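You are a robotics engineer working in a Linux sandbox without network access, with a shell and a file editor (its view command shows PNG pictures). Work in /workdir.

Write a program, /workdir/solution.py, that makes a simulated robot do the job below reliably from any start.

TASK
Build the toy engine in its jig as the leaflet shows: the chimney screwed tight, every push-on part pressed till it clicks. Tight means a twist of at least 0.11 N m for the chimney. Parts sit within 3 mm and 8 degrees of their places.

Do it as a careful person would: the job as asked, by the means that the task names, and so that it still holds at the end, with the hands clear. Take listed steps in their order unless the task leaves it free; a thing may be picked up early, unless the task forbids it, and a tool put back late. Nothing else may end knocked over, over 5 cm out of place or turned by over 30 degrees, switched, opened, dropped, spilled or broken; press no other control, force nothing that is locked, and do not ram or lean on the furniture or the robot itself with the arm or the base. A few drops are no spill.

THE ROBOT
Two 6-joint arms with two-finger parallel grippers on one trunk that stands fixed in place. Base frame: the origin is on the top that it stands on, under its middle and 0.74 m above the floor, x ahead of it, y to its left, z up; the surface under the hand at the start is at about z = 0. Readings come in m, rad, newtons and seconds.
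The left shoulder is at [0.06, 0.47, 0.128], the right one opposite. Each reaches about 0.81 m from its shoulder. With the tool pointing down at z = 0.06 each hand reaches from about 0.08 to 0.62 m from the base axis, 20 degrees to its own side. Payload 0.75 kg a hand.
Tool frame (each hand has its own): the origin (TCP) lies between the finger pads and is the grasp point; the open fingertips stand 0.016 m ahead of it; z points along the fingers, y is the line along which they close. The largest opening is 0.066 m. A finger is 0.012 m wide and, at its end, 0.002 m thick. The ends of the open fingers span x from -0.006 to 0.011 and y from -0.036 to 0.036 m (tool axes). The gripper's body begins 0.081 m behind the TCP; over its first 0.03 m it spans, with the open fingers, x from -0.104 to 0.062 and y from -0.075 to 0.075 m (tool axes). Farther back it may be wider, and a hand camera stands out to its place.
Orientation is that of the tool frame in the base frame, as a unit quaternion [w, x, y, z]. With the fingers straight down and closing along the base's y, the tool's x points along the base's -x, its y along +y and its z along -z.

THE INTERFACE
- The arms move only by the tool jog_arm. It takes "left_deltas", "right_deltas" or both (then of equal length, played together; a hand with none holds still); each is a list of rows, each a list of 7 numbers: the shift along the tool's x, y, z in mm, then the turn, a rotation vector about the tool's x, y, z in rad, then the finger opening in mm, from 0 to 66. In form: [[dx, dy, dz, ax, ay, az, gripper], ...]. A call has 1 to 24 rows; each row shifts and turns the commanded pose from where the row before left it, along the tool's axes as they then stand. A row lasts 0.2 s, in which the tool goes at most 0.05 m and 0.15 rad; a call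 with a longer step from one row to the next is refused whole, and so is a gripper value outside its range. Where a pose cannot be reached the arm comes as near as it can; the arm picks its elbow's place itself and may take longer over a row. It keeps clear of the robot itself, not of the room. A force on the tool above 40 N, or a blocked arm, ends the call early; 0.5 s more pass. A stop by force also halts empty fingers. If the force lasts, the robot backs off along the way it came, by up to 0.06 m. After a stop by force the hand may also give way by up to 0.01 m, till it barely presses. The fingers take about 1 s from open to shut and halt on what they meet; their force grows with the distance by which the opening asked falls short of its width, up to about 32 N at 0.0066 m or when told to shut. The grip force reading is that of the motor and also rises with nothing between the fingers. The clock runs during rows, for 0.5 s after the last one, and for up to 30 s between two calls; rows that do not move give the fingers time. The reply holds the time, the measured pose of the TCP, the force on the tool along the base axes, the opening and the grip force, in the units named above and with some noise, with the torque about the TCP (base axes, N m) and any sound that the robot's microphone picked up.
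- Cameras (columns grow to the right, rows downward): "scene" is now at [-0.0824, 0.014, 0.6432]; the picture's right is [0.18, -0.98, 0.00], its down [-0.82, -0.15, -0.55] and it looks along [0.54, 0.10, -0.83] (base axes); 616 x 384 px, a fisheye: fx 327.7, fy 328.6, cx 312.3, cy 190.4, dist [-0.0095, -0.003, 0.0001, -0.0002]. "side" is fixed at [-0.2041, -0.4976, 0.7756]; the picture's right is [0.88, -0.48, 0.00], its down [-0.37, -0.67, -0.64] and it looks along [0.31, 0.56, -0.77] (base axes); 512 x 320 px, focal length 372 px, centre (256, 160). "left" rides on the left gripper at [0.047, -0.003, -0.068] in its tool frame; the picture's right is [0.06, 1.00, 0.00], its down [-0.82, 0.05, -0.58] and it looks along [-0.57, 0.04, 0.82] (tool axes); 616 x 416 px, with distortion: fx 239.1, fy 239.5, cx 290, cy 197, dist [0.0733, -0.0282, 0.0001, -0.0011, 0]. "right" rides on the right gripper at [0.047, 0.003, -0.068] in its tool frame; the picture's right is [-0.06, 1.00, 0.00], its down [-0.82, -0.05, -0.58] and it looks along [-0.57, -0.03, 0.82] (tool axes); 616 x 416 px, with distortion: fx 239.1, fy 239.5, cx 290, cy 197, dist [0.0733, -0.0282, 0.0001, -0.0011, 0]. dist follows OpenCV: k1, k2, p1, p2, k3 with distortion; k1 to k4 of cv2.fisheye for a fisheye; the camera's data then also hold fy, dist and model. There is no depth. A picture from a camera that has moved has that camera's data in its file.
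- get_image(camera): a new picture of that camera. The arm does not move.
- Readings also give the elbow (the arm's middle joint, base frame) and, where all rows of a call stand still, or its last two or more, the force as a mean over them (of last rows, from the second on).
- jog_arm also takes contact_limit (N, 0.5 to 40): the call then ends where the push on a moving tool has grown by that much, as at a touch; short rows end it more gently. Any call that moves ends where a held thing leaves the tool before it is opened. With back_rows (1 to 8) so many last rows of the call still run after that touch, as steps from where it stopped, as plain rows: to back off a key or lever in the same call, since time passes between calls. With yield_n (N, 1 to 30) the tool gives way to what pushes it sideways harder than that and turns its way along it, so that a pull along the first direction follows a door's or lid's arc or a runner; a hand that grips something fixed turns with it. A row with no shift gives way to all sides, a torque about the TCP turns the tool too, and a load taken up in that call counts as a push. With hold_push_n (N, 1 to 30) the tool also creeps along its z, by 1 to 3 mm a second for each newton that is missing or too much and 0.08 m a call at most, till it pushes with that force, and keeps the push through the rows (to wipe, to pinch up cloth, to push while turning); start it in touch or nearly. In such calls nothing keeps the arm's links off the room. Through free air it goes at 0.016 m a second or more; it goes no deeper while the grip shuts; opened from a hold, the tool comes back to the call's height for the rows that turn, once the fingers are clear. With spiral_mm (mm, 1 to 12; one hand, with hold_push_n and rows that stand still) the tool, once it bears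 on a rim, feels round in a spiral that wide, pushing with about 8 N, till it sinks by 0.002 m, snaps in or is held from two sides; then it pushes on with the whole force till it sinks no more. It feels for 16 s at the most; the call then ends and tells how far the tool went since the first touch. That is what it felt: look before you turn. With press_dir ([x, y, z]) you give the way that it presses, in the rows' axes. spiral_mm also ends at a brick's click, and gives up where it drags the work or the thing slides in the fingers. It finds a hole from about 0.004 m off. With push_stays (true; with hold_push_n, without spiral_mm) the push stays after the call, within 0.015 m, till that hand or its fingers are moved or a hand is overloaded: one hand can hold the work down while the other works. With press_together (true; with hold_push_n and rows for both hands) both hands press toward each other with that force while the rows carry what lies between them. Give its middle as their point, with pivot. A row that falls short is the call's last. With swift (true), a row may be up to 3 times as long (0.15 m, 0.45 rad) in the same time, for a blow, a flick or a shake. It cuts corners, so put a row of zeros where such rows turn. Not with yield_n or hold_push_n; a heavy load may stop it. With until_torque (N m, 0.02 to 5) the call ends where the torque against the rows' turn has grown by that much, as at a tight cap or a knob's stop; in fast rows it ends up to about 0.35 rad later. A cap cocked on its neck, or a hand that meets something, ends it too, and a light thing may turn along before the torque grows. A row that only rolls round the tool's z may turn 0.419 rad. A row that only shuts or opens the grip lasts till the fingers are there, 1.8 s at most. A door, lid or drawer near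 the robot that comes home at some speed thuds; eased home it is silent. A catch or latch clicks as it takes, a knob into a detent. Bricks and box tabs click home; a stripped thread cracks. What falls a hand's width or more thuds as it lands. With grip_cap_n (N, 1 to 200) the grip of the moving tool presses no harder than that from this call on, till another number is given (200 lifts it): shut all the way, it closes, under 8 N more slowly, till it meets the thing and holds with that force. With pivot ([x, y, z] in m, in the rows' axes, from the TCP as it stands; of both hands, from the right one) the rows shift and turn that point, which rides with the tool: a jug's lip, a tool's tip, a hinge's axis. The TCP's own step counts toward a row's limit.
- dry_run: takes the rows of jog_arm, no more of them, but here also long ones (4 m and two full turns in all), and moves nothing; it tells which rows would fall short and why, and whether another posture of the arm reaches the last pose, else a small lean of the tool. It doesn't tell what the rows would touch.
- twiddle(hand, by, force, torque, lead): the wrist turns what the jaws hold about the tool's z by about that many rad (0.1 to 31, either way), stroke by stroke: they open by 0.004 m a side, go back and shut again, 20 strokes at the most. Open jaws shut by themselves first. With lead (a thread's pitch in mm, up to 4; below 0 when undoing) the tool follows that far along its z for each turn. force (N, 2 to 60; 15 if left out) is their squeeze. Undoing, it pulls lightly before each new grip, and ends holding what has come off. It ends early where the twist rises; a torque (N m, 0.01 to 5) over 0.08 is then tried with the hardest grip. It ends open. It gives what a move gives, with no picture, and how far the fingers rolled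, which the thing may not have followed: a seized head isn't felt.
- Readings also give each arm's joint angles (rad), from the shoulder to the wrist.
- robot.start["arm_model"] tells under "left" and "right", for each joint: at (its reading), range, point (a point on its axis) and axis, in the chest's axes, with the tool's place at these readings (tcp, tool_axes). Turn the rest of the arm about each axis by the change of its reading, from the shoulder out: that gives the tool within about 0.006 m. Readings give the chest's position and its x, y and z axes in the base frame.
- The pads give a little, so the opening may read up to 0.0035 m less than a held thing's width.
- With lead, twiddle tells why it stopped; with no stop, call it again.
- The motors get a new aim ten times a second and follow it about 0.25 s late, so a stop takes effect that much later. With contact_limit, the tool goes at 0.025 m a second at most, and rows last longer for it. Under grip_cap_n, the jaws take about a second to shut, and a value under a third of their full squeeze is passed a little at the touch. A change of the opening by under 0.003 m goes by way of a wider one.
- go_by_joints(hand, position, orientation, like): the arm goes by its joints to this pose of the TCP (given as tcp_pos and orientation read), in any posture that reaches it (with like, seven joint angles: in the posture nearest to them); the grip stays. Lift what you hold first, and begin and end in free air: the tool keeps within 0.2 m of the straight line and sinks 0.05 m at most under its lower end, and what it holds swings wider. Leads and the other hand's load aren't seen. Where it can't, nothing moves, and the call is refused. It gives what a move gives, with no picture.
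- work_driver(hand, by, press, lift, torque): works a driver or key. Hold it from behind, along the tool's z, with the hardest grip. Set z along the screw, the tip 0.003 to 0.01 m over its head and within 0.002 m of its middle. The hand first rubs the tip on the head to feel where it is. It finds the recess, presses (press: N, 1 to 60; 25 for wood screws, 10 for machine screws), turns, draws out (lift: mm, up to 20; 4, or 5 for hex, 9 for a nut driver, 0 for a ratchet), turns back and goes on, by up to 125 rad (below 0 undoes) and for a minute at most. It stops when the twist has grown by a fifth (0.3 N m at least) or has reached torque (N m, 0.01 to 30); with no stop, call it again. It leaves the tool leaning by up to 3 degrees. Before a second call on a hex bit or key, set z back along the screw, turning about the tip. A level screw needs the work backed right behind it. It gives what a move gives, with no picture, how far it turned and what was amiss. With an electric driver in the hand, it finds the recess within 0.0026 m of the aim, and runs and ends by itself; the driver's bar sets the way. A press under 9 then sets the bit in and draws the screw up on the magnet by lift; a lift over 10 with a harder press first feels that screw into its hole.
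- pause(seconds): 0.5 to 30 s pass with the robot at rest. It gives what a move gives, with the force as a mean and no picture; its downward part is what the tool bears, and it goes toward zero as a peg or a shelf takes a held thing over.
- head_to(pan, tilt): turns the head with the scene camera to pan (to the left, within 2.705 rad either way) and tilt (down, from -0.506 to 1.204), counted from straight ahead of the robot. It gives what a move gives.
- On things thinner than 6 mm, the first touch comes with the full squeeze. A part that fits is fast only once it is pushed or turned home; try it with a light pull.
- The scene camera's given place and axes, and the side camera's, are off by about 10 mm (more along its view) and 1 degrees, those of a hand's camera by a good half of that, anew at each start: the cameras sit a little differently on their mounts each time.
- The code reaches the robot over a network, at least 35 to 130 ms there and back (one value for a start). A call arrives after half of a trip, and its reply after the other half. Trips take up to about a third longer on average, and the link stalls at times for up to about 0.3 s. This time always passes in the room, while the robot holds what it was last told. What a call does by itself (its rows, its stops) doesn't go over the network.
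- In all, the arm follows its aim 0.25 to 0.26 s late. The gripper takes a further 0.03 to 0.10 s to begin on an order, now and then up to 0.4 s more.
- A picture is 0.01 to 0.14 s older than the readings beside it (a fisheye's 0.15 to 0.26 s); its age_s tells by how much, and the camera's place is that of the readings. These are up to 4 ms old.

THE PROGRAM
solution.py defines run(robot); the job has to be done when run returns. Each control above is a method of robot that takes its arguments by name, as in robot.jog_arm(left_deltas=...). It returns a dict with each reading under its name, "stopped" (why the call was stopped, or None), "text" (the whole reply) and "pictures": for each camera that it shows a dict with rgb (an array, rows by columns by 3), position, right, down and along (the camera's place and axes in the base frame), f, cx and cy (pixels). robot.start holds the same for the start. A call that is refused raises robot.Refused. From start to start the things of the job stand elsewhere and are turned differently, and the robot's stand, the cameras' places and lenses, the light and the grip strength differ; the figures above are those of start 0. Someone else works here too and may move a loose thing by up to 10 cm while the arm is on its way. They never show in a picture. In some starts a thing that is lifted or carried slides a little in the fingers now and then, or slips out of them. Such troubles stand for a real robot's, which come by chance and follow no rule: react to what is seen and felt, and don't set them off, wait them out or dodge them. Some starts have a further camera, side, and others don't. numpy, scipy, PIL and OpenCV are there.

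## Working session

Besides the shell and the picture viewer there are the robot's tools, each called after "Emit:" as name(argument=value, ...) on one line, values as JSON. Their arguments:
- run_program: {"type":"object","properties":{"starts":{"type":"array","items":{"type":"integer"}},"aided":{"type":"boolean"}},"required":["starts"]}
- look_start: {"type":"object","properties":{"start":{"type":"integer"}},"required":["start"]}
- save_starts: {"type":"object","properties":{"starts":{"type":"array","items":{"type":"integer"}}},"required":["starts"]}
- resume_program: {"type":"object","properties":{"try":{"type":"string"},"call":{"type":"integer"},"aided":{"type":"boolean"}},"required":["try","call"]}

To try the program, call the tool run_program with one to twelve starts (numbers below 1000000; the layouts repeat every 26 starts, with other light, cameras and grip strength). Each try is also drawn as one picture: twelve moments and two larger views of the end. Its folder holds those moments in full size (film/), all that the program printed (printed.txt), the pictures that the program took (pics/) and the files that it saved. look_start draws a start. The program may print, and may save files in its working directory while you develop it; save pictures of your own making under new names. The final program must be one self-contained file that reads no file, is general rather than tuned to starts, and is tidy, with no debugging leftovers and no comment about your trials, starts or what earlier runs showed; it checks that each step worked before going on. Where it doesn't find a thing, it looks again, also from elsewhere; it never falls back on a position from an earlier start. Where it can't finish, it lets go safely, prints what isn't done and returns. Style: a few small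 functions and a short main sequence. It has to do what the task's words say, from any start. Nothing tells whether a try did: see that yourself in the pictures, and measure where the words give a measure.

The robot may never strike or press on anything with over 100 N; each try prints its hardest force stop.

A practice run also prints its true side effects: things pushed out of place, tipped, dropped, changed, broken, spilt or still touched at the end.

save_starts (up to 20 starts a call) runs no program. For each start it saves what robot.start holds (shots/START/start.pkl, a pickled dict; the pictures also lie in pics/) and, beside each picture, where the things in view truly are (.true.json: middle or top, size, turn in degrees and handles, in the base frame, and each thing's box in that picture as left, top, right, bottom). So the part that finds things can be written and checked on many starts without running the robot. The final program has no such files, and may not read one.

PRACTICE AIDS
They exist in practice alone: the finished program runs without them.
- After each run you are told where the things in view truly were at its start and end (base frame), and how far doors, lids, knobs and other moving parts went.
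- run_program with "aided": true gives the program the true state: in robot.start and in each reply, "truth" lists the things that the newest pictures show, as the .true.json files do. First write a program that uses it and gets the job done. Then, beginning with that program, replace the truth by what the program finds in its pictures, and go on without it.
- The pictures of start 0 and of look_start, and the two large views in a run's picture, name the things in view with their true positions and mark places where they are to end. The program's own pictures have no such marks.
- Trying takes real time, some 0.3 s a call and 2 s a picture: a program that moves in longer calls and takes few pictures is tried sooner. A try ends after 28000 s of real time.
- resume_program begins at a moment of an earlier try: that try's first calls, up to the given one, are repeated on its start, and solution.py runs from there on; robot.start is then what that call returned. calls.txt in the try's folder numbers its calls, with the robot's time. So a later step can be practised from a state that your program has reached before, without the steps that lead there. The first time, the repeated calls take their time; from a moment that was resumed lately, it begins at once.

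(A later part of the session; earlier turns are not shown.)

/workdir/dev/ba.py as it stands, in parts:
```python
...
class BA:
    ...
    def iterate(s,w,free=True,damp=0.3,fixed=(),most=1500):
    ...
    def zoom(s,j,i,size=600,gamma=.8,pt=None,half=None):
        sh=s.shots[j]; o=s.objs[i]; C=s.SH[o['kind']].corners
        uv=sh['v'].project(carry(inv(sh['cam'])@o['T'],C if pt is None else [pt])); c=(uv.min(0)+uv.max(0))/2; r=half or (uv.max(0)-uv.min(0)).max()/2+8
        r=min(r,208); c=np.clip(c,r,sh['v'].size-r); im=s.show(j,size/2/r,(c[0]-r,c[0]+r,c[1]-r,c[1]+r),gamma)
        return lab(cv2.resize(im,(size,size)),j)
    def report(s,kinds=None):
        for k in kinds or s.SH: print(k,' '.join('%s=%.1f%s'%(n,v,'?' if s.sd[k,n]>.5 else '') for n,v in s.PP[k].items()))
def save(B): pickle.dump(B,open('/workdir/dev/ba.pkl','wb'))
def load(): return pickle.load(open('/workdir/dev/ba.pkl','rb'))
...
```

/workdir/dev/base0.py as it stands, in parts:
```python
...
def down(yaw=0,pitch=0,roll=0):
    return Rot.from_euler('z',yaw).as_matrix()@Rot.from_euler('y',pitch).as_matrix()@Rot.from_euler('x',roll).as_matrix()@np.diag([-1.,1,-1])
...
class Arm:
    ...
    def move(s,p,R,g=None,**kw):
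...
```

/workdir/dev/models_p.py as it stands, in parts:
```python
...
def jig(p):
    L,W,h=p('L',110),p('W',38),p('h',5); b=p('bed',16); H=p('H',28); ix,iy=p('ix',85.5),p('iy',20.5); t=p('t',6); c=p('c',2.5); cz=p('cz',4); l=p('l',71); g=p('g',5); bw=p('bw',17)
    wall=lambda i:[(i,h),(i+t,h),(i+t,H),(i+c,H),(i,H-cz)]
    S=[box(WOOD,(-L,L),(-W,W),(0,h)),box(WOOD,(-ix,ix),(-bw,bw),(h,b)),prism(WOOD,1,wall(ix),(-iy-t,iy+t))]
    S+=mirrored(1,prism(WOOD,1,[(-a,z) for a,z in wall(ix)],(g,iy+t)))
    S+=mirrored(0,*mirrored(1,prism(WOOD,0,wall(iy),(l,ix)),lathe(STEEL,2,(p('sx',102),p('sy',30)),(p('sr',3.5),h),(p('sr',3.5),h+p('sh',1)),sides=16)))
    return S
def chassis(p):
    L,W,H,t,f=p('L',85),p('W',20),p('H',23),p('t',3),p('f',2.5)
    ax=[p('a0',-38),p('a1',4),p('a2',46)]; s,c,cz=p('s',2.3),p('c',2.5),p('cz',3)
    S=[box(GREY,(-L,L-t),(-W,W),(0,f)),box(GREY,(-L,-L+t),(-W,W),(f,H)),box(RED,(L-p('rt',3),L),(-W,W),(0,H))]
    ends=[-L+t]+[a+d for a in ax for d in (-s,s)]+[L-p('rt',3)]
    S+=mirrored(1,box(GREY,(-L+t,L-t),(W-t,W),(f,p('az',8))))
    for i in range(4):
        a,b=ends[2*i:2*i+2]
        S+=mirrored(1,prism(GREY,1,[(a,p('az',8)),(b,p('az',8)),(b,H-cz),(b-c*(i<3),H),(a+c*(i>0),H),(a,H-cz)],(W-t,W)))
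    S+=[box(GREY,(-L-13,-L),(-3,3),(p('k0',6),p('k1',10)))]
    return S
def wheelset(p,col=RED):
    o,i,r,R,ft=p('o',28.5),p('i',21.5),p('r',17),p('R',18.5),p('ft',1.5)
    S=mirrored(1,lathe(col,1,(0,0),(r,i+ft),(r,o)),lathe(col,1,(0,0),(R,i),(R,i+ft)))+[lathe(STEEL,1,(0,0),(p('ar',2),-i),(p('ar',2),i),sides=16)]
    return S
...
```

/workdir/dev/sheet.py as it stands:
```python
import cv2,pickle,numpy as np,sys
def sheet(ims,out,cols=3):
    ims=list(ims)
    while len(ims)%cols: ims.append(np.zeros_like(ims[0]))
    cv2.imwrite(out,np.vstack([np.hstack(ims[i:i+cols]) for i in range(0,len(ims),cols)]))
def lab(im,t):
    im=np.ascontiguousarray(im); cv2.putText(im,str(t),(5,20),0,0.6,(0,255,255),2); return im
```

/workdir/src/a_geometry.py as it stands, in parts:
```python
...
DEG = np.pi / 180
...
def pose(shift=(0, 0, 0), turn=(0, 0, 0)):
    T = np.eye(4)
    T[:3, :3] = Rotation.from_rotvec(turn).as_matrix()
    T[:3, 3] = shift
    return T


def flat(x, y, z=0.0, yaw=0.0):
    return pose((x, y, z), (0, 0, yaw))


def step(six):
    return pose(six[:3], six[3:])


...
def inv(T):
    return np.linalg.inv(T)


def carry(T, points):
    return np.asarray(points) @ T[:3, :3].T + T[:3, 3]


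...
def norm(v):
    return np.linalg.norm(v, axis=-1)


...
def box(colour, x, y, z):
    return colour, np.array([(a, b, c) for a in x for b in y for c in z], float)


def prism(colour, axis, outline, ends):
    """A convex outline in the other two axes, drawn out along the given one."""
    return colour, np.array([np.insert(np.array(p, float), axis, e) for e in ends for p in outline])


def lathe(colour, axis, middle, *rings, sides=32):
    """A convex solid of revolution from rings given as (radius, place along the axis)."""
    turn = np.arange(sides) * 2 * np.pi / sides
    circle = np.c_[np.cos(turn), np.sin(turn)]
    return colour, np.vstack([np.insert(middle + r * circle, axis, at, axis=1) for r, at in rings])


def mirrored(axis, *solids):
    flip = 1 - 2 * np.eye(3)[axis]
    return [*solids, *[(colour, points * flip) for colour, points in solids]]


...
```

View /tmp/a.png

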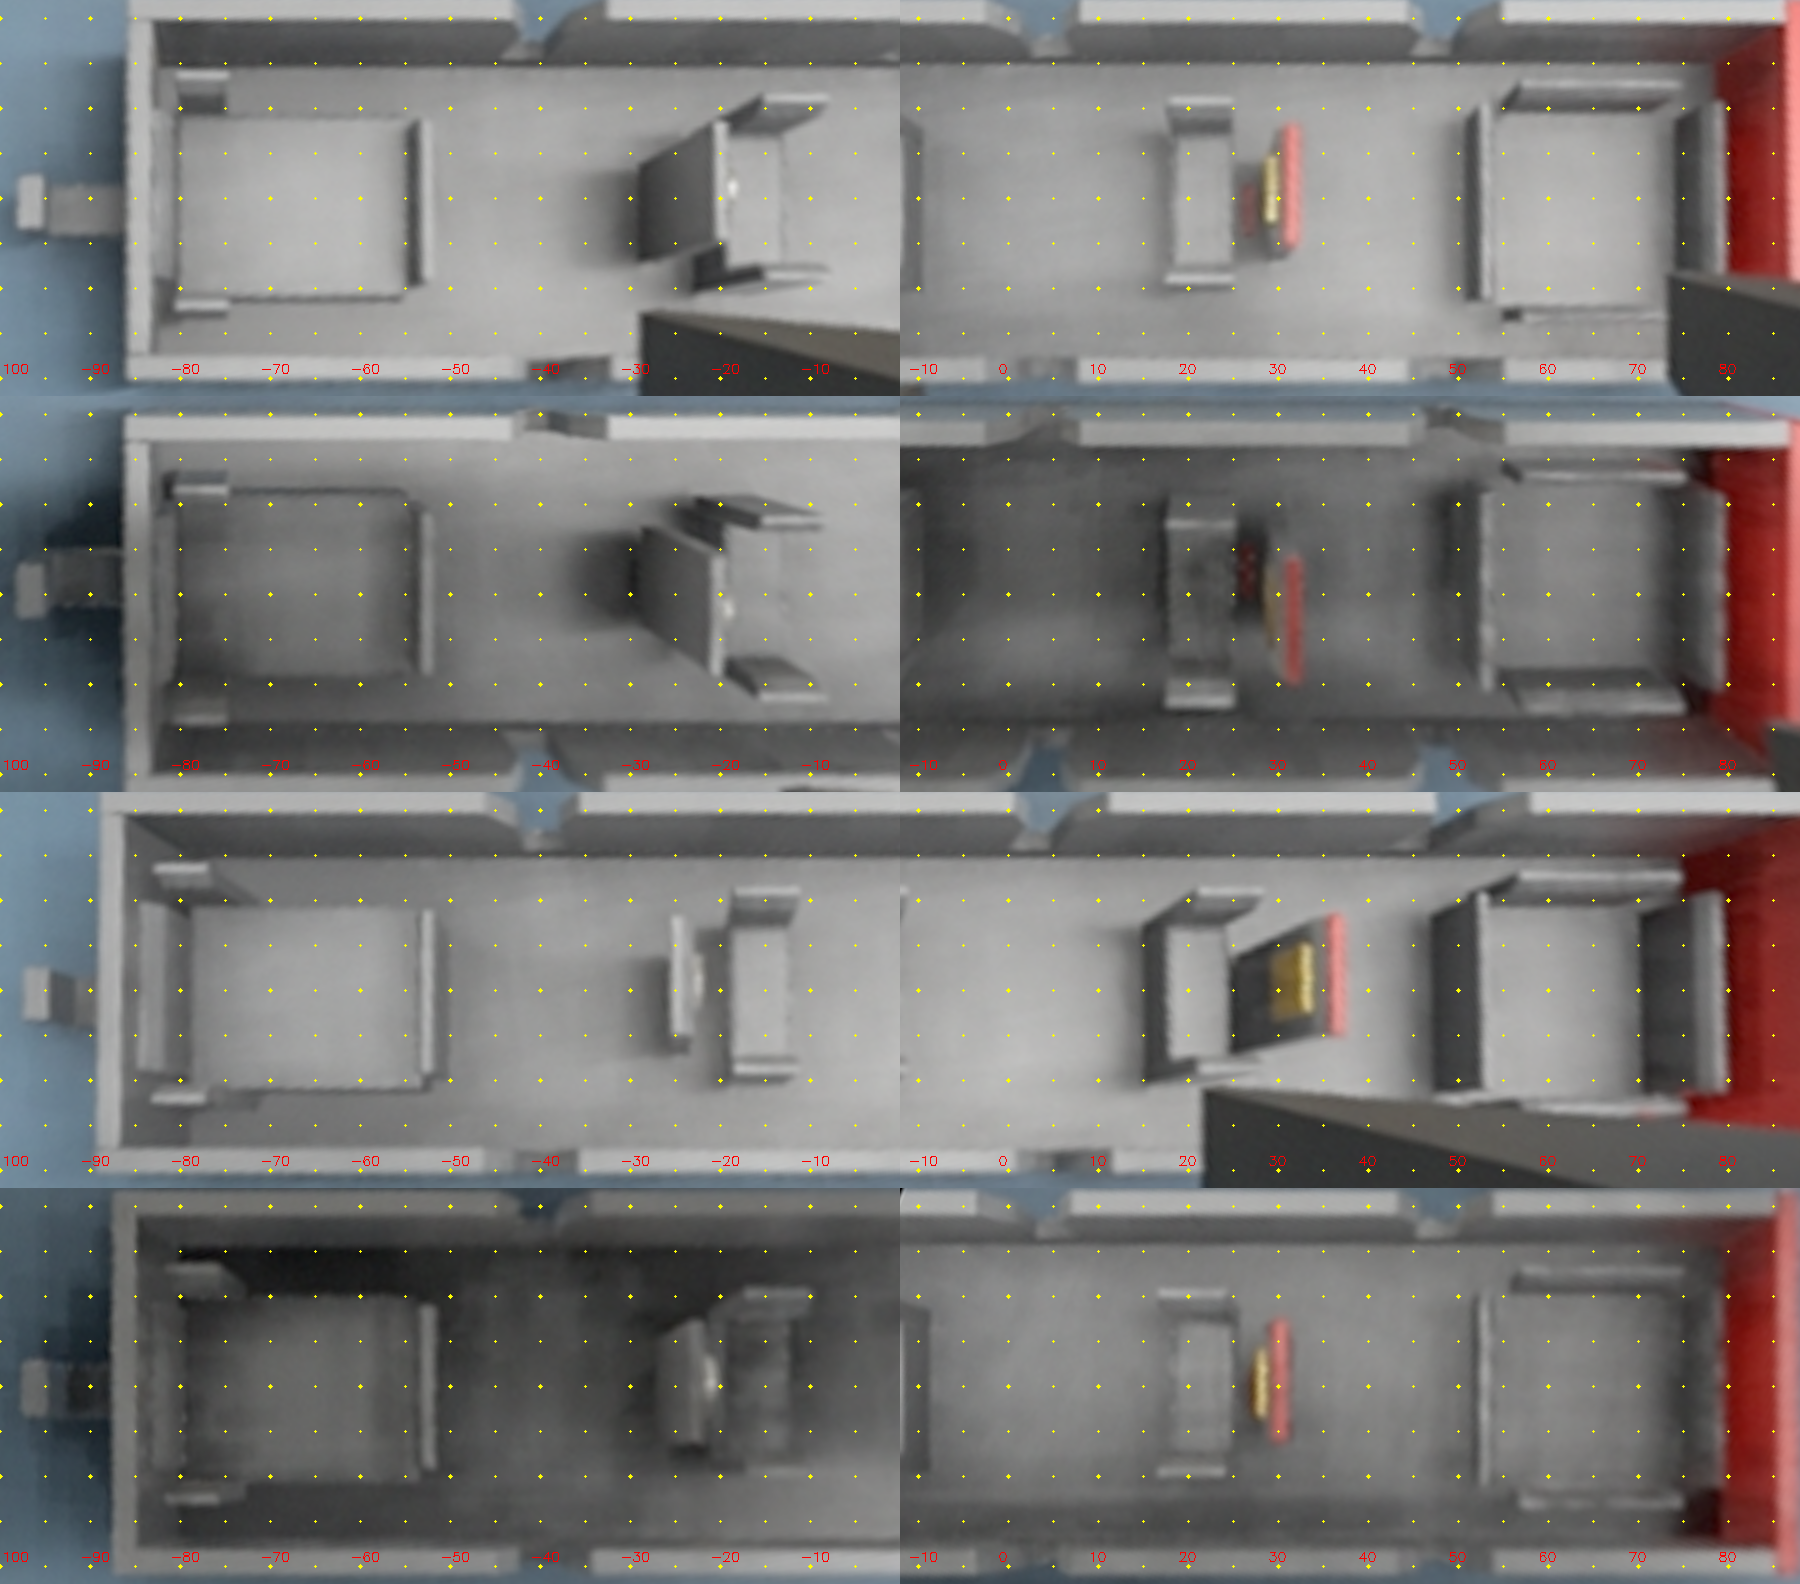

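```bash
cd /workdir/dev && python - <<'E'
s=open('models_p.py').read()
s=s.replace("""    wall=lambda i:[(i,h),(i+t,h),(i+t,H),(i+c,H),(i,H-cz)]
    S=[box(WOOD,(-L,L),(-W,W),(0,h)),box(WOOD,(-ix,ix),(-bw,bw),(h,b)),prism(WOOD,1,wall(ix),(-iy-t,iy+t))]
    S+=mirrored(1,prism(WOOD,1,[(-a,z) for a,z in wall(ix)],(g,iy+t)))
    S+=mirrored(0,*mirrored(1,prism(WOOD,0,wall(iy),(l,ix))""","""    oy=p('oy',27); wall=lambda i,t=t:[(i,h),(i+t,h),(i+t,H),(i+c,H),(i,H-cz)]
    S=[box(WOOD,(-L,L),(-W,W),(0,h)),box(WOOD,(-ix,ix),(-bw,bw),(h,b)),prism(WOOD,1,wall(ix),(-oy,oy))]
    S+=mirrored(1,prism(WOOD,1,[(-a,z) for a,z in wall(ix)],(g,oy)))
    S+=[prism(RED,2,[(p('ax0',96),-p('ay',7)),(p('ax0',96),p('ay',7)),(p('ax1',107),0)],(h,h+.1))]
    S+=mirrored(0,*mirrored(1,prism(WOOD,0,wall(iy,oy-iy),(l,ix))""")
s=s.replace("""    S+=[box(GREY,(-L-13,-L),(-3,3),(p('k0',6),p('k1',10)))]
""","""    S+=[box(GREY,(-98,-L),(-3,3),(p('k0',3),p('k1',6))),box(GREY,(-98,-95),(-3,3),(p('k1',6),p('k2',13)))]
    S+=[box(GREY,(-80,-54),(-10,10),(f,p('mz',8))),box(GREY,(p('m0',-54),p('m1',-52)),(-9,9),(f,p('mh',12))),box(GREY,(-82.5,p('m2',-80.5)),(-9,9),(f,p('mh2',17)))]
    S+=mirrored(1,box(GREY,(-80,p('m3',-75)),(p('my',10.7),p('my1',12.5)),(f,p('mh3',16.5))))
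    S+=[box(GREY,(p('e0',-25.3),p('e1',-23.7)),(-6.5,6.5),(f,23)),box(RED,(p('e2',30),p('e3',32)),(-6.5,6.5),(22,23)),box(BLACK,(p('e2',30),p('e3',32)),(-6.5,6.5),(f,22)),box(BRASS,(p('e4',28.5),p('e2',30)),(-3.5,3.5),(p('ez0',13),p('ez1',21)))]
    for a in (p('u0',-15),p('u1',21.3)): S+=[box(GREY,(a-3.2,a+3.2),(-7.5,7.5),(f,p('uz',9.5)))]+mirrored(1,box(GREY,(a-3.2,a+3.2),(p('uy',8),p('uy1',10)),(f,p('uh',19))))
    wx,wi,wo,wh=p('wx',65),p('wi',11.7),p('wo',13.2),p('wh',12.5)
    S+=[box(GREY,(wx+s*wi,wx+s*wo),(-10.5,10.5),(f,wh)) for s in (-1,1)]+mirrored(1,box(GREY,(wx-9,wx+9),(wi,wo),(f,wh)))
""")
s=s.replace("""+[lathe(STEEL,1,(0,0),(p('ar',2),-i),(p('ar',2),i),sides=16)]""","")
open('models_p.py','w').write(s)
E
cat > ba4.py <<'E'
from ba import *
B=load(); S=B.shots
B.PP['jig'].update(iy=20.7,cz=4); B.PP['chassis'].update(f=2.4,az=5,k0=3,k1=6); B.PP['wheelset'].pop('ar');B.PP['geared'].pop('ar')
for w in (2,1.5,1.5,1,1): B.iterate(w,fixed=[('chassis','f'),('chassis','az')],damp=1)
save(B); B.report()
Z=lambda j,i,**k:B.zoom(j,i,450,.7,**k)
sheet([Z(17,4),Z(15,4),Z(19,5),Z(29,7),Z(51,9),Z(55,10),Z(63,11),Z(59,13),Z(76,6),Z(69,6),Z(82,8,pt=(-50,0,15),half=60),Z(69,8,pt=(70,0,25),half=60)],'/tmp/a.png',4)
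E
time python ba4.py | tail -17
```

```text
1 bias -0.28 {'geared': 0.62, 'wheelset': 0.69, 'motor': 0.62, 'boiler': 0.73, 'jig': 0.79, 'rack': 0.82, 'chassis': 0.66, 'footplate': 0.68, 'chimney': 0.88, 'roof': 0.84, 'bunker': 0.73, 'dome': 0.86, 'lamp': 0.67, 'cab': 0.71, 'weight': 0.54, 'cell': 0.62}
jig L=109.7 W=41.7 h=5.3 bed=21.4 H=30.7 ix=85.6 iy=20.6 t=8.4 c=1.9 cz=3.6 l=72.0 g=5.0 bw=18.7 sx=101.9 sy=34.0 sr=3.6 sh=0.6 oy=27.0 ax0=96.5 ay=9.1 ax1=107.7
chassis L=84.9 W=19.9 H=19.8 t=2.4 f=2.4 a0=-40.0 a1=3.9 a2=47.9 s=2.5 c=2.6 cz=5.0 rt=2.3 az=5.0 k0=4.7 k1=4.8 k2=10.8 mz=8.3 m0=-53.0 m1=-51.8 mh=12.5 m2=-80.6 mh2=15.9 m3=-74.5 my=10.6 my1=12.6 mh3=17.5 e0=-25.4 e1=-23.7 e2=30.3 e3=31.6 e4=28.4 ez0=13.9 ez1=20.5 u0=-15.4 u1=21.3 uz=10.8 uy=7.6 uy1=9.8 uh=19.6 wx=65.7 wi=11.9 wo=13.4 wh=12.3
wheelset o=28.3 i=21.3 r=17.3 R=19.0 ft=1.2
geared o=28.3 i=21.3 r=17.4 R=19.0 ft=1.3 gr=5.1 gw=2.9
rack L=84.7 W=33.8 h=4.2 sx=77.9 sr=3.6
motor w=9.5 h=7.3 a=6.5 b=2.3 x0=-23.0 x1=-18.8 x2=1.6 wr=2.6 w0=9.5 w1=24.0
weight w=10.6 h=21.2
cell r=7.0 x0=-25.4? x1=12.9? x2=23.8?
footplate L=84.7 W=28.8 z0=14.6 z1=16.6 c=1.4 ph=5.3 sk0=-81.0 sk1=82.3 skw=12.5 b0=-81.2 b1=-64.1 bw=19.8 c0=-54.7 c1=-23.1 cw=21.7 p1=1.2 pr=2.4 p1h=7.2? p2=78.3 p2r=2.1 p2h=5.1 sx=55.8 sr=2.9 sh=68.1
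boiler r=17.9 zc=22.8 x0=-44.1 x1=17.5 x2=43.2 r2=18.0 bx0=-44.0 bx1=43.0 bw=11.7 bh=10.3? n0=-39.1 nw=1.0 n1=-20.2 n2=8.7 dx=-7.2 cx=28.7 dz=41.8 cz=41.9 dr=9.5 pr=3.0 pz=50.7 cr=9.8 hr=3.7
chimney H=28.8 R=11.5 fr=10.1 fh=-0.2 r=10.0 z1=20.3 z2=24.7? hr=8.0
dome r=9.4 z1=10.8? r2=8.0 z2=14.9 r3=6.6? z3=15.9? H=18.0?
lamp a=5.2 b=6.7 H=17.5 lz=11.2 lr=4.3 lt=1.1
cab a=18.9 b=24.9 H=43.7 t=2.3 w0=22.7 w1=37.0 u=12.1 v=17.1
roof a=20.5 b=27.5 z0=6.3 z1=8.6 H=14.2 pa=15.1? pb=19.5?
bunker a=11.4 b=22.9 H=23.6 t=2.3 cz=21.2
real	0m48.091s
user	0m24.165s
sys	0m18.585s
```

View /tmp/a.png

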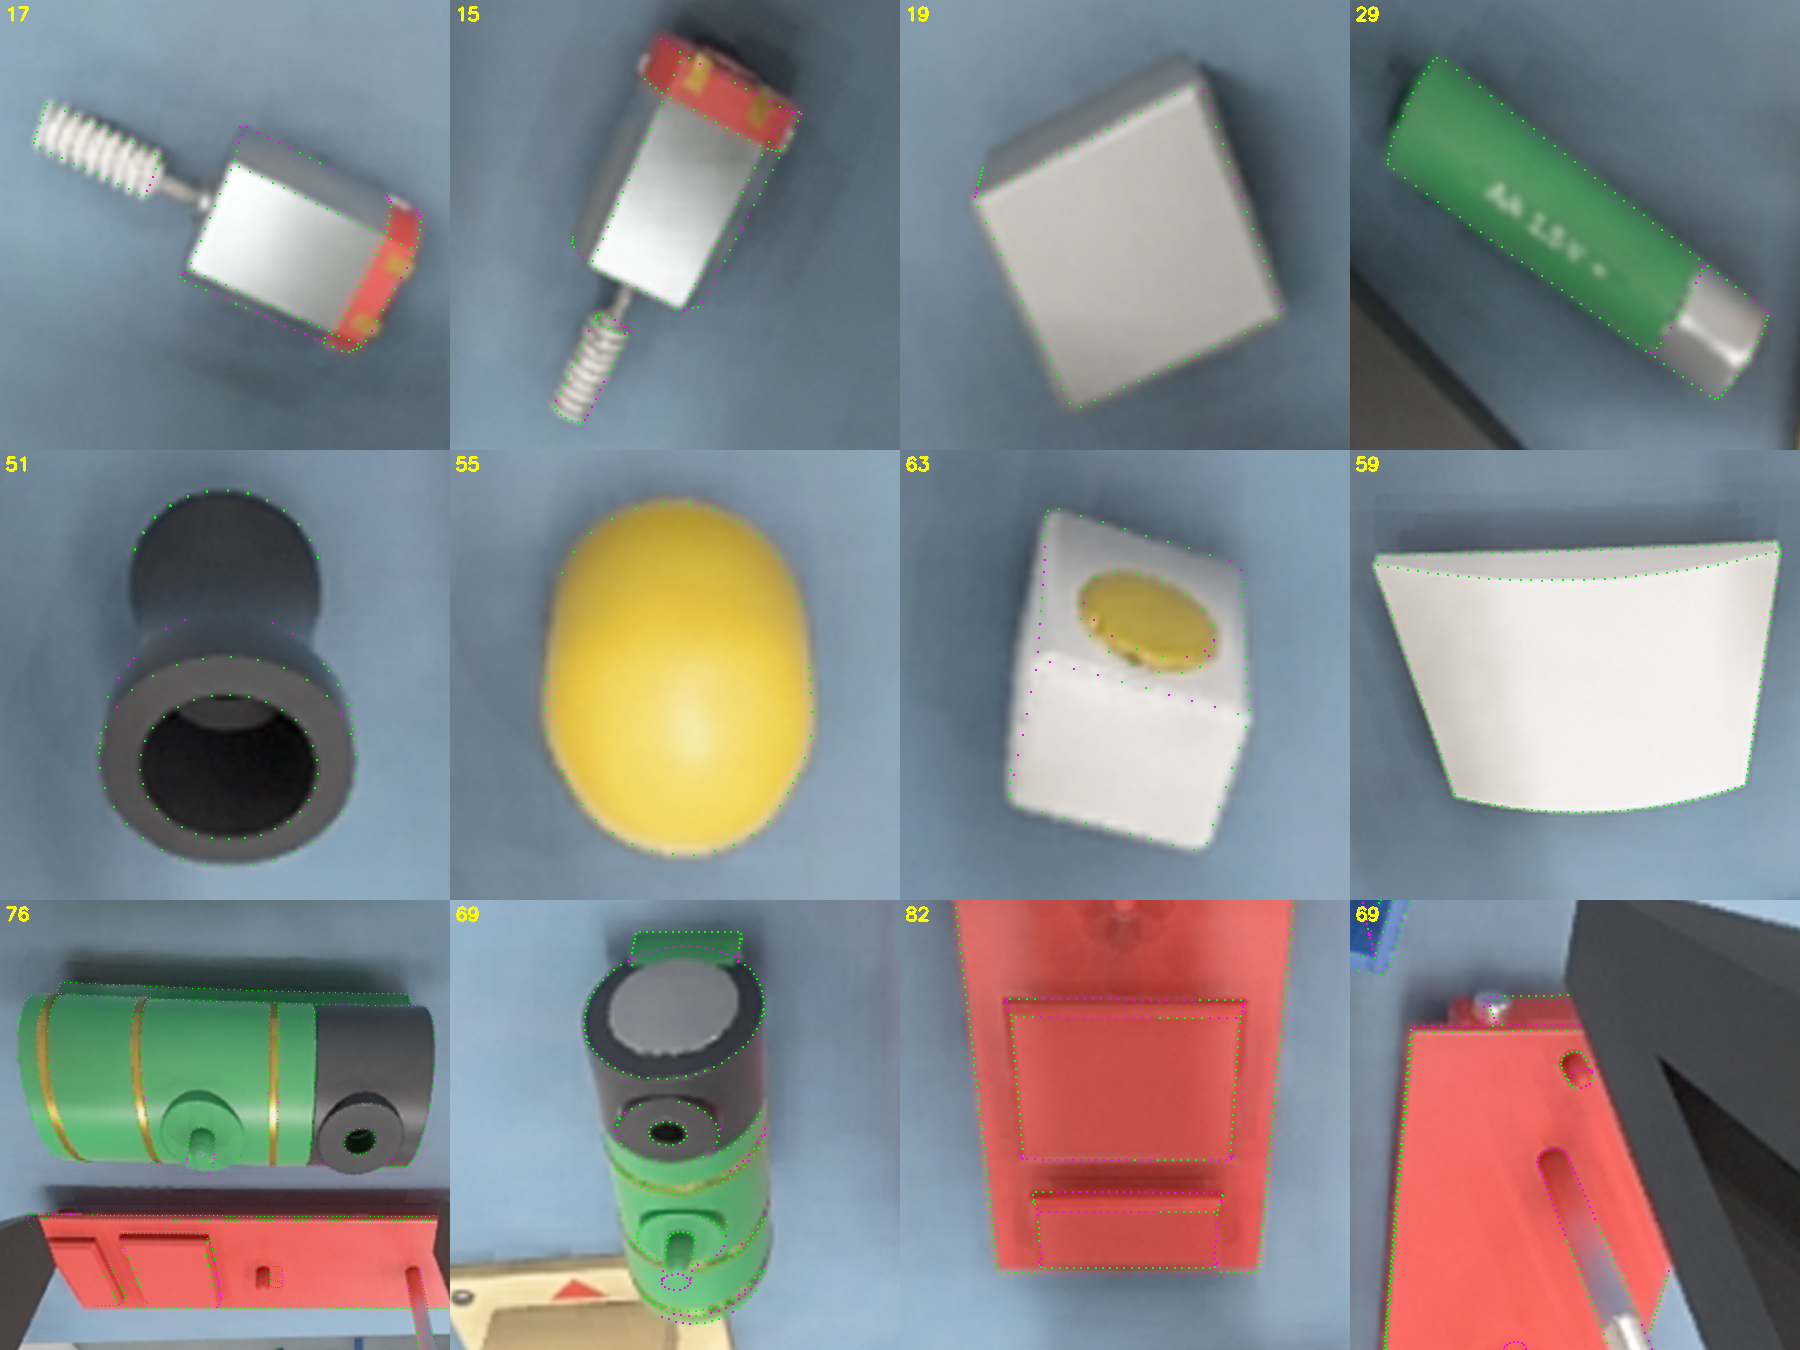

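```bash
cd /workdir
cd dev && cat > kin.py <<'E'
from ba import *
B=load(); d=pickle.load(open('/workdir/shots/0/start.pkl','rb'))
J6=[0,1,3,4,5,6]
def fk(m,q):
    T=flat(0,0,128); ax=[];pt=[]
    for i,a in zip(J6,q):
        w=np.array(m['axis'][i]); p=np.array(m['point'][i])*1000
        ax.append(T[:3,:3]@w); pt.append(carry(T,p))
        T=T@pose(p)@pose(turn=w*(a-m['at'][i]))@pose(-p)
    E=pose(np.array(m['tcp'])*1000); E[:3,:3]=Rotation.from_matrix(np.array(m['tool_axes']).T).as_matrix(); T=T@E
    ax=np.array(ax);pt=np.array(pt)
    return T,np.vstack([np.cross(ax,T[:3,3]-pt).T,ax.T]),ax,pt
if __name__=='__main__':
  for j,sh in enumerate(B.shots):
    h=sh['hand']; q=np.array(sh['read'][h+'_joint angles'])[J6]; T,J,ax,pt=fk(d['arm_model'][h],q)
    R=sh['v'].given@inv(NOM[h]); Tt=sh['cam']@inv(sh['mount'])
    e=np.r_[Tt[:3,3]-R[:3,3],Rotation.from_matrix(Tt[:3,:3]@R[:3,:3].T).as_rotvec()]
    if j%2==0: print(j,h[0],q,'fk',round(norm(T[:3,3]-R[:3,3]),1),'e',e[:3].round(1),(e[3:]/DEG).round(1),'dq',(np.linalg.solve(J,e)/DEG).round(1))
E
python kin.py
```

```text
0 l [1.18 0.45 1.21 0.27 1.59 1.18] fk 0.6 e [-0.6  2.7  7.5] [-0.   3.9  3.2] dq [-1.6 -0.2 -0.3  3.8  1.6  1.7]
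2 l [1.12 0.55 1.28 0.38 1.52 1.06] fk 1.0 e [0.4 0.9 8.8] [-0.   3.8  3.5] dq [-1.6 -0.1 -0.4  3.7  1.7  1.7]
4 l [ 1.37  0.42  1.41 -0.01  1.33 -0.18] fk 0.8 e [-0.7  5.4  3.4] [-0.4  3.2  4.4] dq [-1.4 -1.   0.9  3.4  0.4  2. ]
6 l [ 1.38  0.39  1.44 -0.01  1.31 -0.96] fk 1.2 e [0.4 5.9 3.2] [-0.8  3.5  4.3] dq [-1.7 -1.4  1.5  3.7 -0.3  1.7]
8 l [ 1.38  0.21  1.89 -0.01  1.05 -1.76] fk 1.8 e [0.3 3.9 2.7] [-0.9  3.6  5.1] dq [-2.1 -1.   0.8  4.2 -0.   0.9]
10 l [ 1.3   0.23  1.85 -0.01  1.07  1.29] fk 0.7 e [-2.2  3.2  2.3] [-0.1  3.5  5.1] dq [-1.6 -0.3 -0.   3.9  1.2  1.7]
12 l [1.38 0.73 1.   0.   1.41 1.37] fk 1.2 e [-0.3  4.2  3.9] [0.  4.1 3.9] dq [-1.5 -0.5  0.2  4.1  1.1  1.7]
14 l [ 1.41  0.79  0.89 -0.01  1.46 -0.16] fk 1.2 e [0.5 5.7 4.3] [-0.4  3.4  3.8] dq [-1.4 -1.5  1.9  3.4 -0.2  2.1]
16 l [ 1.2   0.59  1.34 -0.13  1.53 -0.35] fk 0.4 e [-2.5  5.   2.2] [-1.   2.3  4.4] dq [-1.5 -1.   1.1  3.3  0.   1.8]
18 l [0.92 0.46 1.55 0.27 1.34 0.81] fk 0.9 e [-0.3 -0.4  6.5] [-0.7  3.2  4.4] dq [-1.5 -0.1 -0.4  3.5  1.4  1.9]
20 l [ 0.82 -0.06  2.23  0.    0.96 -0.22] fk 0.9 e [-3.   1.5  1. ] [-1.7  2.2  5.5] dq [-1.6 -0.5  0.3  3.3  0.5  1.9]
22 l [ 0.81 -0.06  2.24  0.32  1.28  0.66] fk 0.7 e [-2.2 -3.6  5.5] [-0.7  2.7  4.8] dq [-1.7 -0.1 -0.2  3.3  1.3  1.7]
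24 l [ 1.23 -0.28  2.35 -0.01  1.07 -0.34] fk 0.8 e [-4.4  3.7  0.8] [-1.   2.9  5.1] dq [-1.9 -1.   0.7  3.5  0.4  1.6]
26 l [ 1.1  -0.51  2.54  0.14  0.87 -0.56] fk 1.0 e [-2.7  2.1  1.2] [-1.4  3.4  5. ] dq [-2.3 -1.   0.6  3.8  0.5  1.1]
28 l [ 1.26 -0.34  2.4  -0.01  1.07 -1.87] fk 0.7 e [-3.  3.  1.] [-1.3  3.6  5.1] dq [-2.9 -1.   0.6  4.3  0.2  0.2]
30 l [ 0.94 -0.63  2.6   0.    1.18 -2.21] fk 1.3 e [-4.1 -1.2  0.7] [-2.3  3.2  4.7] dq [-3.8 -0.4  0.1  4.3  0.4 -0.7]
32 l [ 2.09 -0.06  2.25 -0.41  1.22 -0.84] fk 1.0 e [ 2.3 12.2 -0.9] [0.1 2.6 5.2] dq [-1.4 -1.9  1.5  3.4 -0.1  2.1]
34 l [ 1.65 -0.21  2.29 -0.02  1.06  0.08] fk 0.5 e [-3.4  6.9  1.7] [0.4 3.  5.1] dq [-1.5 -1.2  0.8  3.5  0.7  2. ]
36 l [ 1.76 -0.34  2.51 -0.03  0.96 -1.36] fk 1.2 e [-1.6  6.6  0.9] [0.2 3.2 5.3] dq [-2.3 -1.7  1.1  3.9  0.2  0.8]
38 l [1.63 0.02 2.23 0.01 1.24 0.06] fk 0.9 e [-4.9  5.9  3. ] [0.5 2.  5.3] dq [-1.5 -1.1  0.7  3.4  0.7  1.8]
40 l [ 1.71 -0.18  2.37 -0.03  0.95 -1.4 ] fk 1.2 e [-0.8  6.3  1.5] [0.  3.2 5.4] dq [-2.1 -1.6  1.2  3.8 -0.   1.1]
42 l [1.62 0.15 2.04 0.   1.29 0.06] fk 1.3 e [-3.9  6.1  3.4] [0.5 2.1 5.1] dq [-1.4 -1.1  0.9  3.4  0.6  1.8]
44 l [ 1.69 -0.03  2.2  -0.02  0.97 -1.42] fk 1.0 e [-0.1  6.1  2. ] [0.1 3.2 5.3] dq [-2.  -1.4  1.2  3.9 -0.1  1.2]
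46 l [ 1.76  0.27  1.89 -0.17  1.34 -0.29] fk 1.4 e [-1.9  8.8  2.3] [0.1 2.1 5. ] dq [-1.4 -1.4  1.3  3.3  0.1  2. ]
48 r [ 1.09  0.35  1.63 -0.01  1.17  1.09] fk 0.6 e [  5.2  -1.  -11. ] [-1.2  2.6  1.4] dq [-1.4  2.5 -1.6  1.8  1.4 -3.5]
50 r [ 1.14  0.41  1.57 -0.01  1.19 -0.42] fk 0.3 e [ -2.9   0.2 -10.4] [-0.8  1.4  1.4] dq [-0.   1.4 -0.1  0.9 -0.1 -1.8]
52 r [0.83 0.09 2.03 0.   1.01 0.83] fk 0.7 e [  4.3   0.7 -11.5] [-0.8  2.5  1.2] dq [-1.2  3.  -1.5  1.6  0.8 -3.2]
54 r [ 0.9   0.12  2.02  0.    1.02 -0.66] fk 1.0 e [ -4.3   1.8 -11.4] [-0.4  1.2  1.2] dq [ 0.4  1.6  0.4  0.7 -0.9 -1.2]
56 r [0.88 0.25 1.82 0.   1.07 0.88] fk 0.7 e [  4.3   0.1 -11.4] [-0.8  2.5  1.3] dq [-1.2  2.8 -1.7  1.7  1.1 -3.3]
58 r [ 0.93  0.29  1.79 -0.    1.09 -0.61] fk 1.0 e [ -3.7   1.3 -10.9] [-0.5  1.3  1.2] dq [ 0.2  1.5  0.1  0.8 -0.4 -1.4]
60 r [ 0.94 -0.3   2.47 -0.01  0.96  0.94] fk 0.3 e [  4.5   0.1 -14.2] [-0.1  2.3  1.3] dq [-2.6  3.5  0.2  2.2 -2.3 -5.1]
62 r [ 1.05 -0.28  2.46 -0.01  0.97 -0.5 ] fk 0.4 e [ -4.    1.7 -11.5] [-0.6  1.2  1.1] dq [ 0.5  2.3  0.6  0.8 -1.8 -1.1]
64 r [ 0.87 -0.32  2.49  0.2   1.02 -2.01] fk 0.6 e [-9.  -1.7 -9.4] [1.1 1.2 1.3] dq [ 0.1  0.1  2.3  2.2 -2.1 -2.8]
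66 r [0.62 0.63 1.25 0.2  1.55 0.59] fk 0.6 e [  1.6  -0.2 -13.4] [5.6 7.4 2. ] dq [-3.2  3.8 -2.4  7.   2.8 -7.2]
68 r [ 1.38 -0.53  2.54 -0.01  1.13  0.61] fk 0.3 e [  0.9   1.4 -11.3] [-1.6  1.6  1.3] dq [-1.7  3.2  0.4  1.4 -1.7 -3.7]
70 r [ 1.49 -0.08  2.27 -0.04  1.38 -0.06] fk 0.2 e [-3.3 -5.5 -9.8] [-1.3  1.8  1.2] dq [-0.2  1.2  1.4  1.  -1.2 -2.1]
72 r [ 1.5  -0.58  2.57 -0.01  1.14 -1.62] fk 1.0 e [ -4.6  -8.1 -11.2] [0.  1.3 1.3] dq [-0.2 -0.8  2.8  1.4 -2.  -2. ]
74 r [ 1.42 -0.08  2.12 -0.01  1.1  -1.71] fk 0.6 e [ -3.6  -8.6 -10.2] [0.1 1.4 1.3] dq [-0.5 -0.6  2.9  1.6 -2.2 -2.5]
76 r [ 1.15  0.01  2.07  0.33  1.22 -2.13] fk 0.3 e [-8.9 -6.2 -5.9] [1.5 1.7 1.2] dq [-0.2 -1.   3.   2.3 -1.8 -3.2]
78 r [ 1.4  -0.04  2.1  -0.01  1.09 -0.17] fk 0.8 e [ -2.7  -0.2 -10.1] [-1.2  0.9  1.3] dq [ 0.   1.6  0.2  0.8 -0.5 -1.6]
80 r [ 1.36 -0.03  2.08 -0.01  1.1   0.58] fk 0.5 e [  1.9   0.8 -10.5] [-1.6  1.6  1.3] dq [-1.1  2.3 -0.5  1.3  0.  -3. ]
82 r [ 1.66 -0.1   2.07 -0.01  1.16  0.1 ] fk 0.5 e [-1.2 -1.1 -9.8] [-1.5  0.6  1.4] dq [-0.2  1.5  0.4  0.8 -0.4 -1.9]
84 r [ 1.65  0.26  1.73  0.    1.54 -0.04] fk 0.2 e [-1.3 -6.4 -8.2] [-1.6  1.7  1.5] dq [-0.3  0.5  1.4  1.  -0.4 -2.4]
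86 r [ 1.65  0.26  1.73  0.    1.54 -0.04] fk 0.4 e [-1.3 -6.3 -8.1] [-1.6  1.7  1.5] dq [-0.3  0.5  1.4  1.  -0.4 -2.4]
88 r [ 1.65  0.26  1.73  0.    1.54 -0.04] fk 0.3 e [-1.3 -6.3 -8.1] [-1.6  1.7  1.5] dq [-0.3  0.5  1.4  1.  -0.4 -2.4]
```

```bash
cd /workdir/dev && cat > kin2.py <<'E'
from kin import *
from scipy.optimize import least_squares
for h in ('left','right'):
    S=[(j,s) for j,s in enumerate(B.shots) if s['hand']==h and j not in(66,)]
    Q=[np.array(s['read'][h+'_joint angles'])[J6] for j,s in S]; m=d['arm_model'][h]
    def grav(q):
        T,J,ax,pt=fk(m,q); cs=[(pt[1]+pt[2])/2,(pt[2]+pt[4])/2,(pt[4]+T[:3,3])/2]; ms=[1.4,1.3,1.0]; first=[1,2,5]
        return np.array([sum(ax[i]@np.cross(c-pt[i],[0,0,-9.81e-3*k]) for c,k,f in zip(cs,ms,first) if i<=f) for i in range(6)])
    G=[grav(q) for q in Q]; T0=[fk(m,q)[0] for q in Q]
    def res(z,flex):
        r=[]
        for (j,s),q,g,t0 in zip(S,Q,G,T0):
            R=s['v'].given@inv(NOM[h]); mount=s['mount']@step(z[6:12])
            dq=z[:6].copy()
            if flex: dq[1:3]+=z[12:14]*g[1:3]; dq[4]+=z[14]*g[4]
            T=fk(m,q+dq)[0]@inv(t0)@R; Tt=s['cam']@inv(mount)
            r.append(np.r_[Tt[:3,3]-T[:3,3],Rotation.from_matrix(Tt[:3,:3]@T[:3,:3].T).as_rotvec()/DEG*2.5])
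        return np.r_[np.ravel(r),z[:6]/.05,z[6:9]/5,z[9:12]/.02,z[12:]/.05]
    for flex in (0,1):
        z=least_squares(res,np.zeros(15),args=(flex,),loss='soft_l1',x_scale=np.r_[[.01]*6,1,1,1,[.01]*6]).x
        r=res(z,flex)[:6*len(S)].reshape(-1,6)/[1,1,1,2.5,2.5,2.5]
        print(h,'off',z[:6]/DEG,'mount',z[6:9],z[9:12]/DEG,'flex',z[12:]/DEG,'\n  rms',np.sqrt((r**2).mean(0)),'max',abs(r).max(0))
    print(np.array(G)[::10])
E
python kin2.py
```

```text
left off [-1.75 -0.61  0.67  3.82  0.3   1.13] mount [-1.41 -0.78 -2.08] [-0.12  0.69 -0.01] flex [0. 0. 0.] 
  rms [1.28 0.8  0.48 0.21 0.22 0.08] max [2.94 1.73 1.27 0.66 0.56 0.24]
left off [-1.74 -0.8   0.93  3.8   0.34  1.16] mount [-1.38 -0.87 -1.73] [-0.12  0.65 -0.02] flex [ 0.02 -0.06 -0.2 ] 
  rms [1.3  0.68 0.44 0.22 0.23 0.08] max [2.99 1.54 1.15 0.71 0.5  0.22]
[[ 0.   10.17  4.73 -0.26 -0.11 -0.  ]
 [ 0.    7.93  4.23  0.01 -0.01 -0.  ]
 [ 0.    5.24  4.01 -0.    0.01  0.  ]
 [ 0.    0.68  4.48 -0.    0.   -0.  ]
 [ 0.    4.08  3.97  0.02  0.01 -0.  ]]
right off [-1.21 -0.15 -0.61  1.45  2.02 -2.51] mount [ 4.27 -4.91 14.23] [ 0.33 -0.24 -0.91] flex [0. 0. 0.] 
  rms [1.17 1.12 0.82 0.31 0.35 0.08] max [2.82 2.56 2.72 1.03 1.49 0.25]
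right off [-1.2  -0.34 -0.78  1.42  1.99 -2.52] mount [ 4.28 -4.87 14.35] [ 0.35 -0.23 -0.87] flex [ 0.02  0.05 -0.18] 
  rms [1.15 1.12 0.81 0.29 0.36 0.09] max [2.72 2.72 2.97 1.03 1.47 0.26]
[[ 0.    9.13  4.44  0.   -0.01 -0.  ]
 [ 0.    8.41  4.24  0.   -0.02  0.  ]
 [ 0.    1.43  4.39  0.01 -0.   -0.  ]
 [ 0.    8.47  3.95  0.05 -0.41  0.  ]
 [ 0.    1.99  4.41 -0.24  0.14 -0.  ]]
```

```bash
cd /workdir
cat > solution.py <<'E'
import sys; sys.path.insert(0,'/workdir/dev')
from base0 import *
def run(robot):
    import builtins,io,contextlib
    out=[]
    with contextlib.redirect_stdout(io.StringIO()):
      for h,yaw in (('left',-1.57),('right',1.57)):
        A=Arm(robot,h); sg=1 if h=='left' else -1
        A.move([0.2,0.25*sg,0.2],down(yaw))
        P0=np.array([0.165,0.02,0.08]); R0=down(yaw)
        A.move(P0+[0,0,.03],R0)
        def rows(seq,tag):
            rr=[];p,R=A.p,A.R
            for d in seq:
                p2=P0+np.array(d[:3])/1000;R2=Rot.from_rotvec(np.radians(d[3:])).as_matrix()@R0
                rr.append([*(R.T@(p2-p)*1000),*Rot.from_matrix(R.T@R2).as_rotvec(),66]);p,R=p2,R2
            r=robot.jog_arm(**{h+'_deltas':rr});A.p,A.R=p,R
            out.append(dict(h=h,tag=tag,d=np.array(seq[-1]),p=p,R=R,r={k:v for k,v in r.items() if k not in('pictures','truth')}))
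        rows([np.zeros(6)],'in')
        for ax,st in ((0,1),(1,1),(2,1),(5,.3)):
            for k in (1,2,3,4,5,4,3,2,1,0,-1,-2,-3,-2,-1,0):
                rows([np.eye(6)[ax]*k*st],'stair%d'%ax)
        rng=np.random.default_rng(0)
        for mode in range(4):
            for t in range(4):
                d=rng.standard_normal(6)*[8,8,6,1.5,1.5,1.5]*(1 if t%2==0 else 0)+(-d if t%2 else 0)
                rows([d],'away')
                z=np.zeros(6); a=np.array([3,3,3*0,.8*sg,.8,.8])
                if mode==0: seq=[z]*10
                if mode==1: seq=[z]+[a*(-.75)**k for k in range(8)]+[z]
                if mode==2: seq=[z]+[a*1.5*(-1)**k*(1-k/12) for k in range(12)]+[z]
                if mode==3: seq=[z]+[a*1.2*(-.75)**(k//2) for k in range(14)]+[z]
                rows(seq,'dither%d'%mode)
        A.move([0.2,0.3*sg,0.2],down(yaw))
    pickle.dump(out,open('fr.pkl','wb'))
E
```

```text
(no output)
```

Emit:
run_program(starts=[3])

```text
start 3: the program ran to its end; ended at 235 s after 200 calls; force stops 0; side effects: none; picture: runs/008_start3/film.png
truly, at the start (base frame, m): engine chassis middle [0.018, 0.154, 0.012], turned -105.0 degrees; geared wheelset middle [0.14, 0.26, 0.026], turned -90.0 degrees; plain wheelset middle [0.14, 0.312, 0.026], turned -90.0 degrees; plain wheelset middle [0.14, 0.208, 0.026], turned -90.0 degrees; engine motor middle [0.347, 0.053, 0.008], turned -77.0 degrees; ballast weight middle [0.318, 0.227, 0.011], turned -75.0 degrees; green boiler middle [0.172, -0.162, 0.025], turned -101.0 degrees; green cell middle [0.302, 0.293, 0.007], turned -65.0 degrees; red footplate middle [0.042, -0.268, 0.035], turned -100.0 degrees; chimney middle [0.106, -0.136, 0.015], turned -122.0 degrees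; yellow dome middle [0.329, -0.077, 0.009], turned -85.0 degrees; headlamp middle [0.235, -0.167, 0.009], turned -114.0 degrees; blue cab middle [0.197, -0.333, 0.022], turned -106.0 degrees; cab roof middle [0.298, -0.154, 0.007], turned -93.0 degrees; coal bunker middle [0.277, -0.262, 0.012], turned -79.0 degrees; engine leaflet middle [0.506, 0.029, 0.133], turned -86.0 degrees
truly, at the end (base frame, m): engine chassis middle [0.018, 0.154, 0.012], turned -105.0 degrees; geared wheelset middle [0.14, 0.26, 0.026], turned -90.0 degrees; plain wheelset middle [0.14, 0.312, 0.026], turned -90.0 degrees; plain wheelset middle [0.14, 0.208, 0.026], turned -90.0 degrees; engine motor middle [0.347, 0.053, 0.008], turned -77.0 degrees; ballast weight middle [0.318, 0.227, 0.011], turned -75.0 degrees; green boiler middle [0.172, -0.162, 0.025], turned -101.0 degrees; green cell middle [0.302, 0.293, 0.007], turned -65.0 degrees; red footplate middle [0.042, -0.268, 0.035], turned -100.0 degrees; chimney middle [0.106, -0.136, 0.015], turned -122.0 degrees; yellow dome middle [0.329, -0.077, 0.009], turned -85.0 degrees; headlamp middle [0.235, -0.167, 0.009], turned -114.0 degrees; blue cab middle [0.197, -0.333, 0.022], turned -106.0 degrees; cab roof middle [0.298, -0.154, 0.007], turned -93.0 degrees; coal bunker middle [0.277, -0.262, 0.012], turned -79.0 degrees; small parts carton middle [0.545, 0.48, 0.065], turned -84.0 degrees
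```

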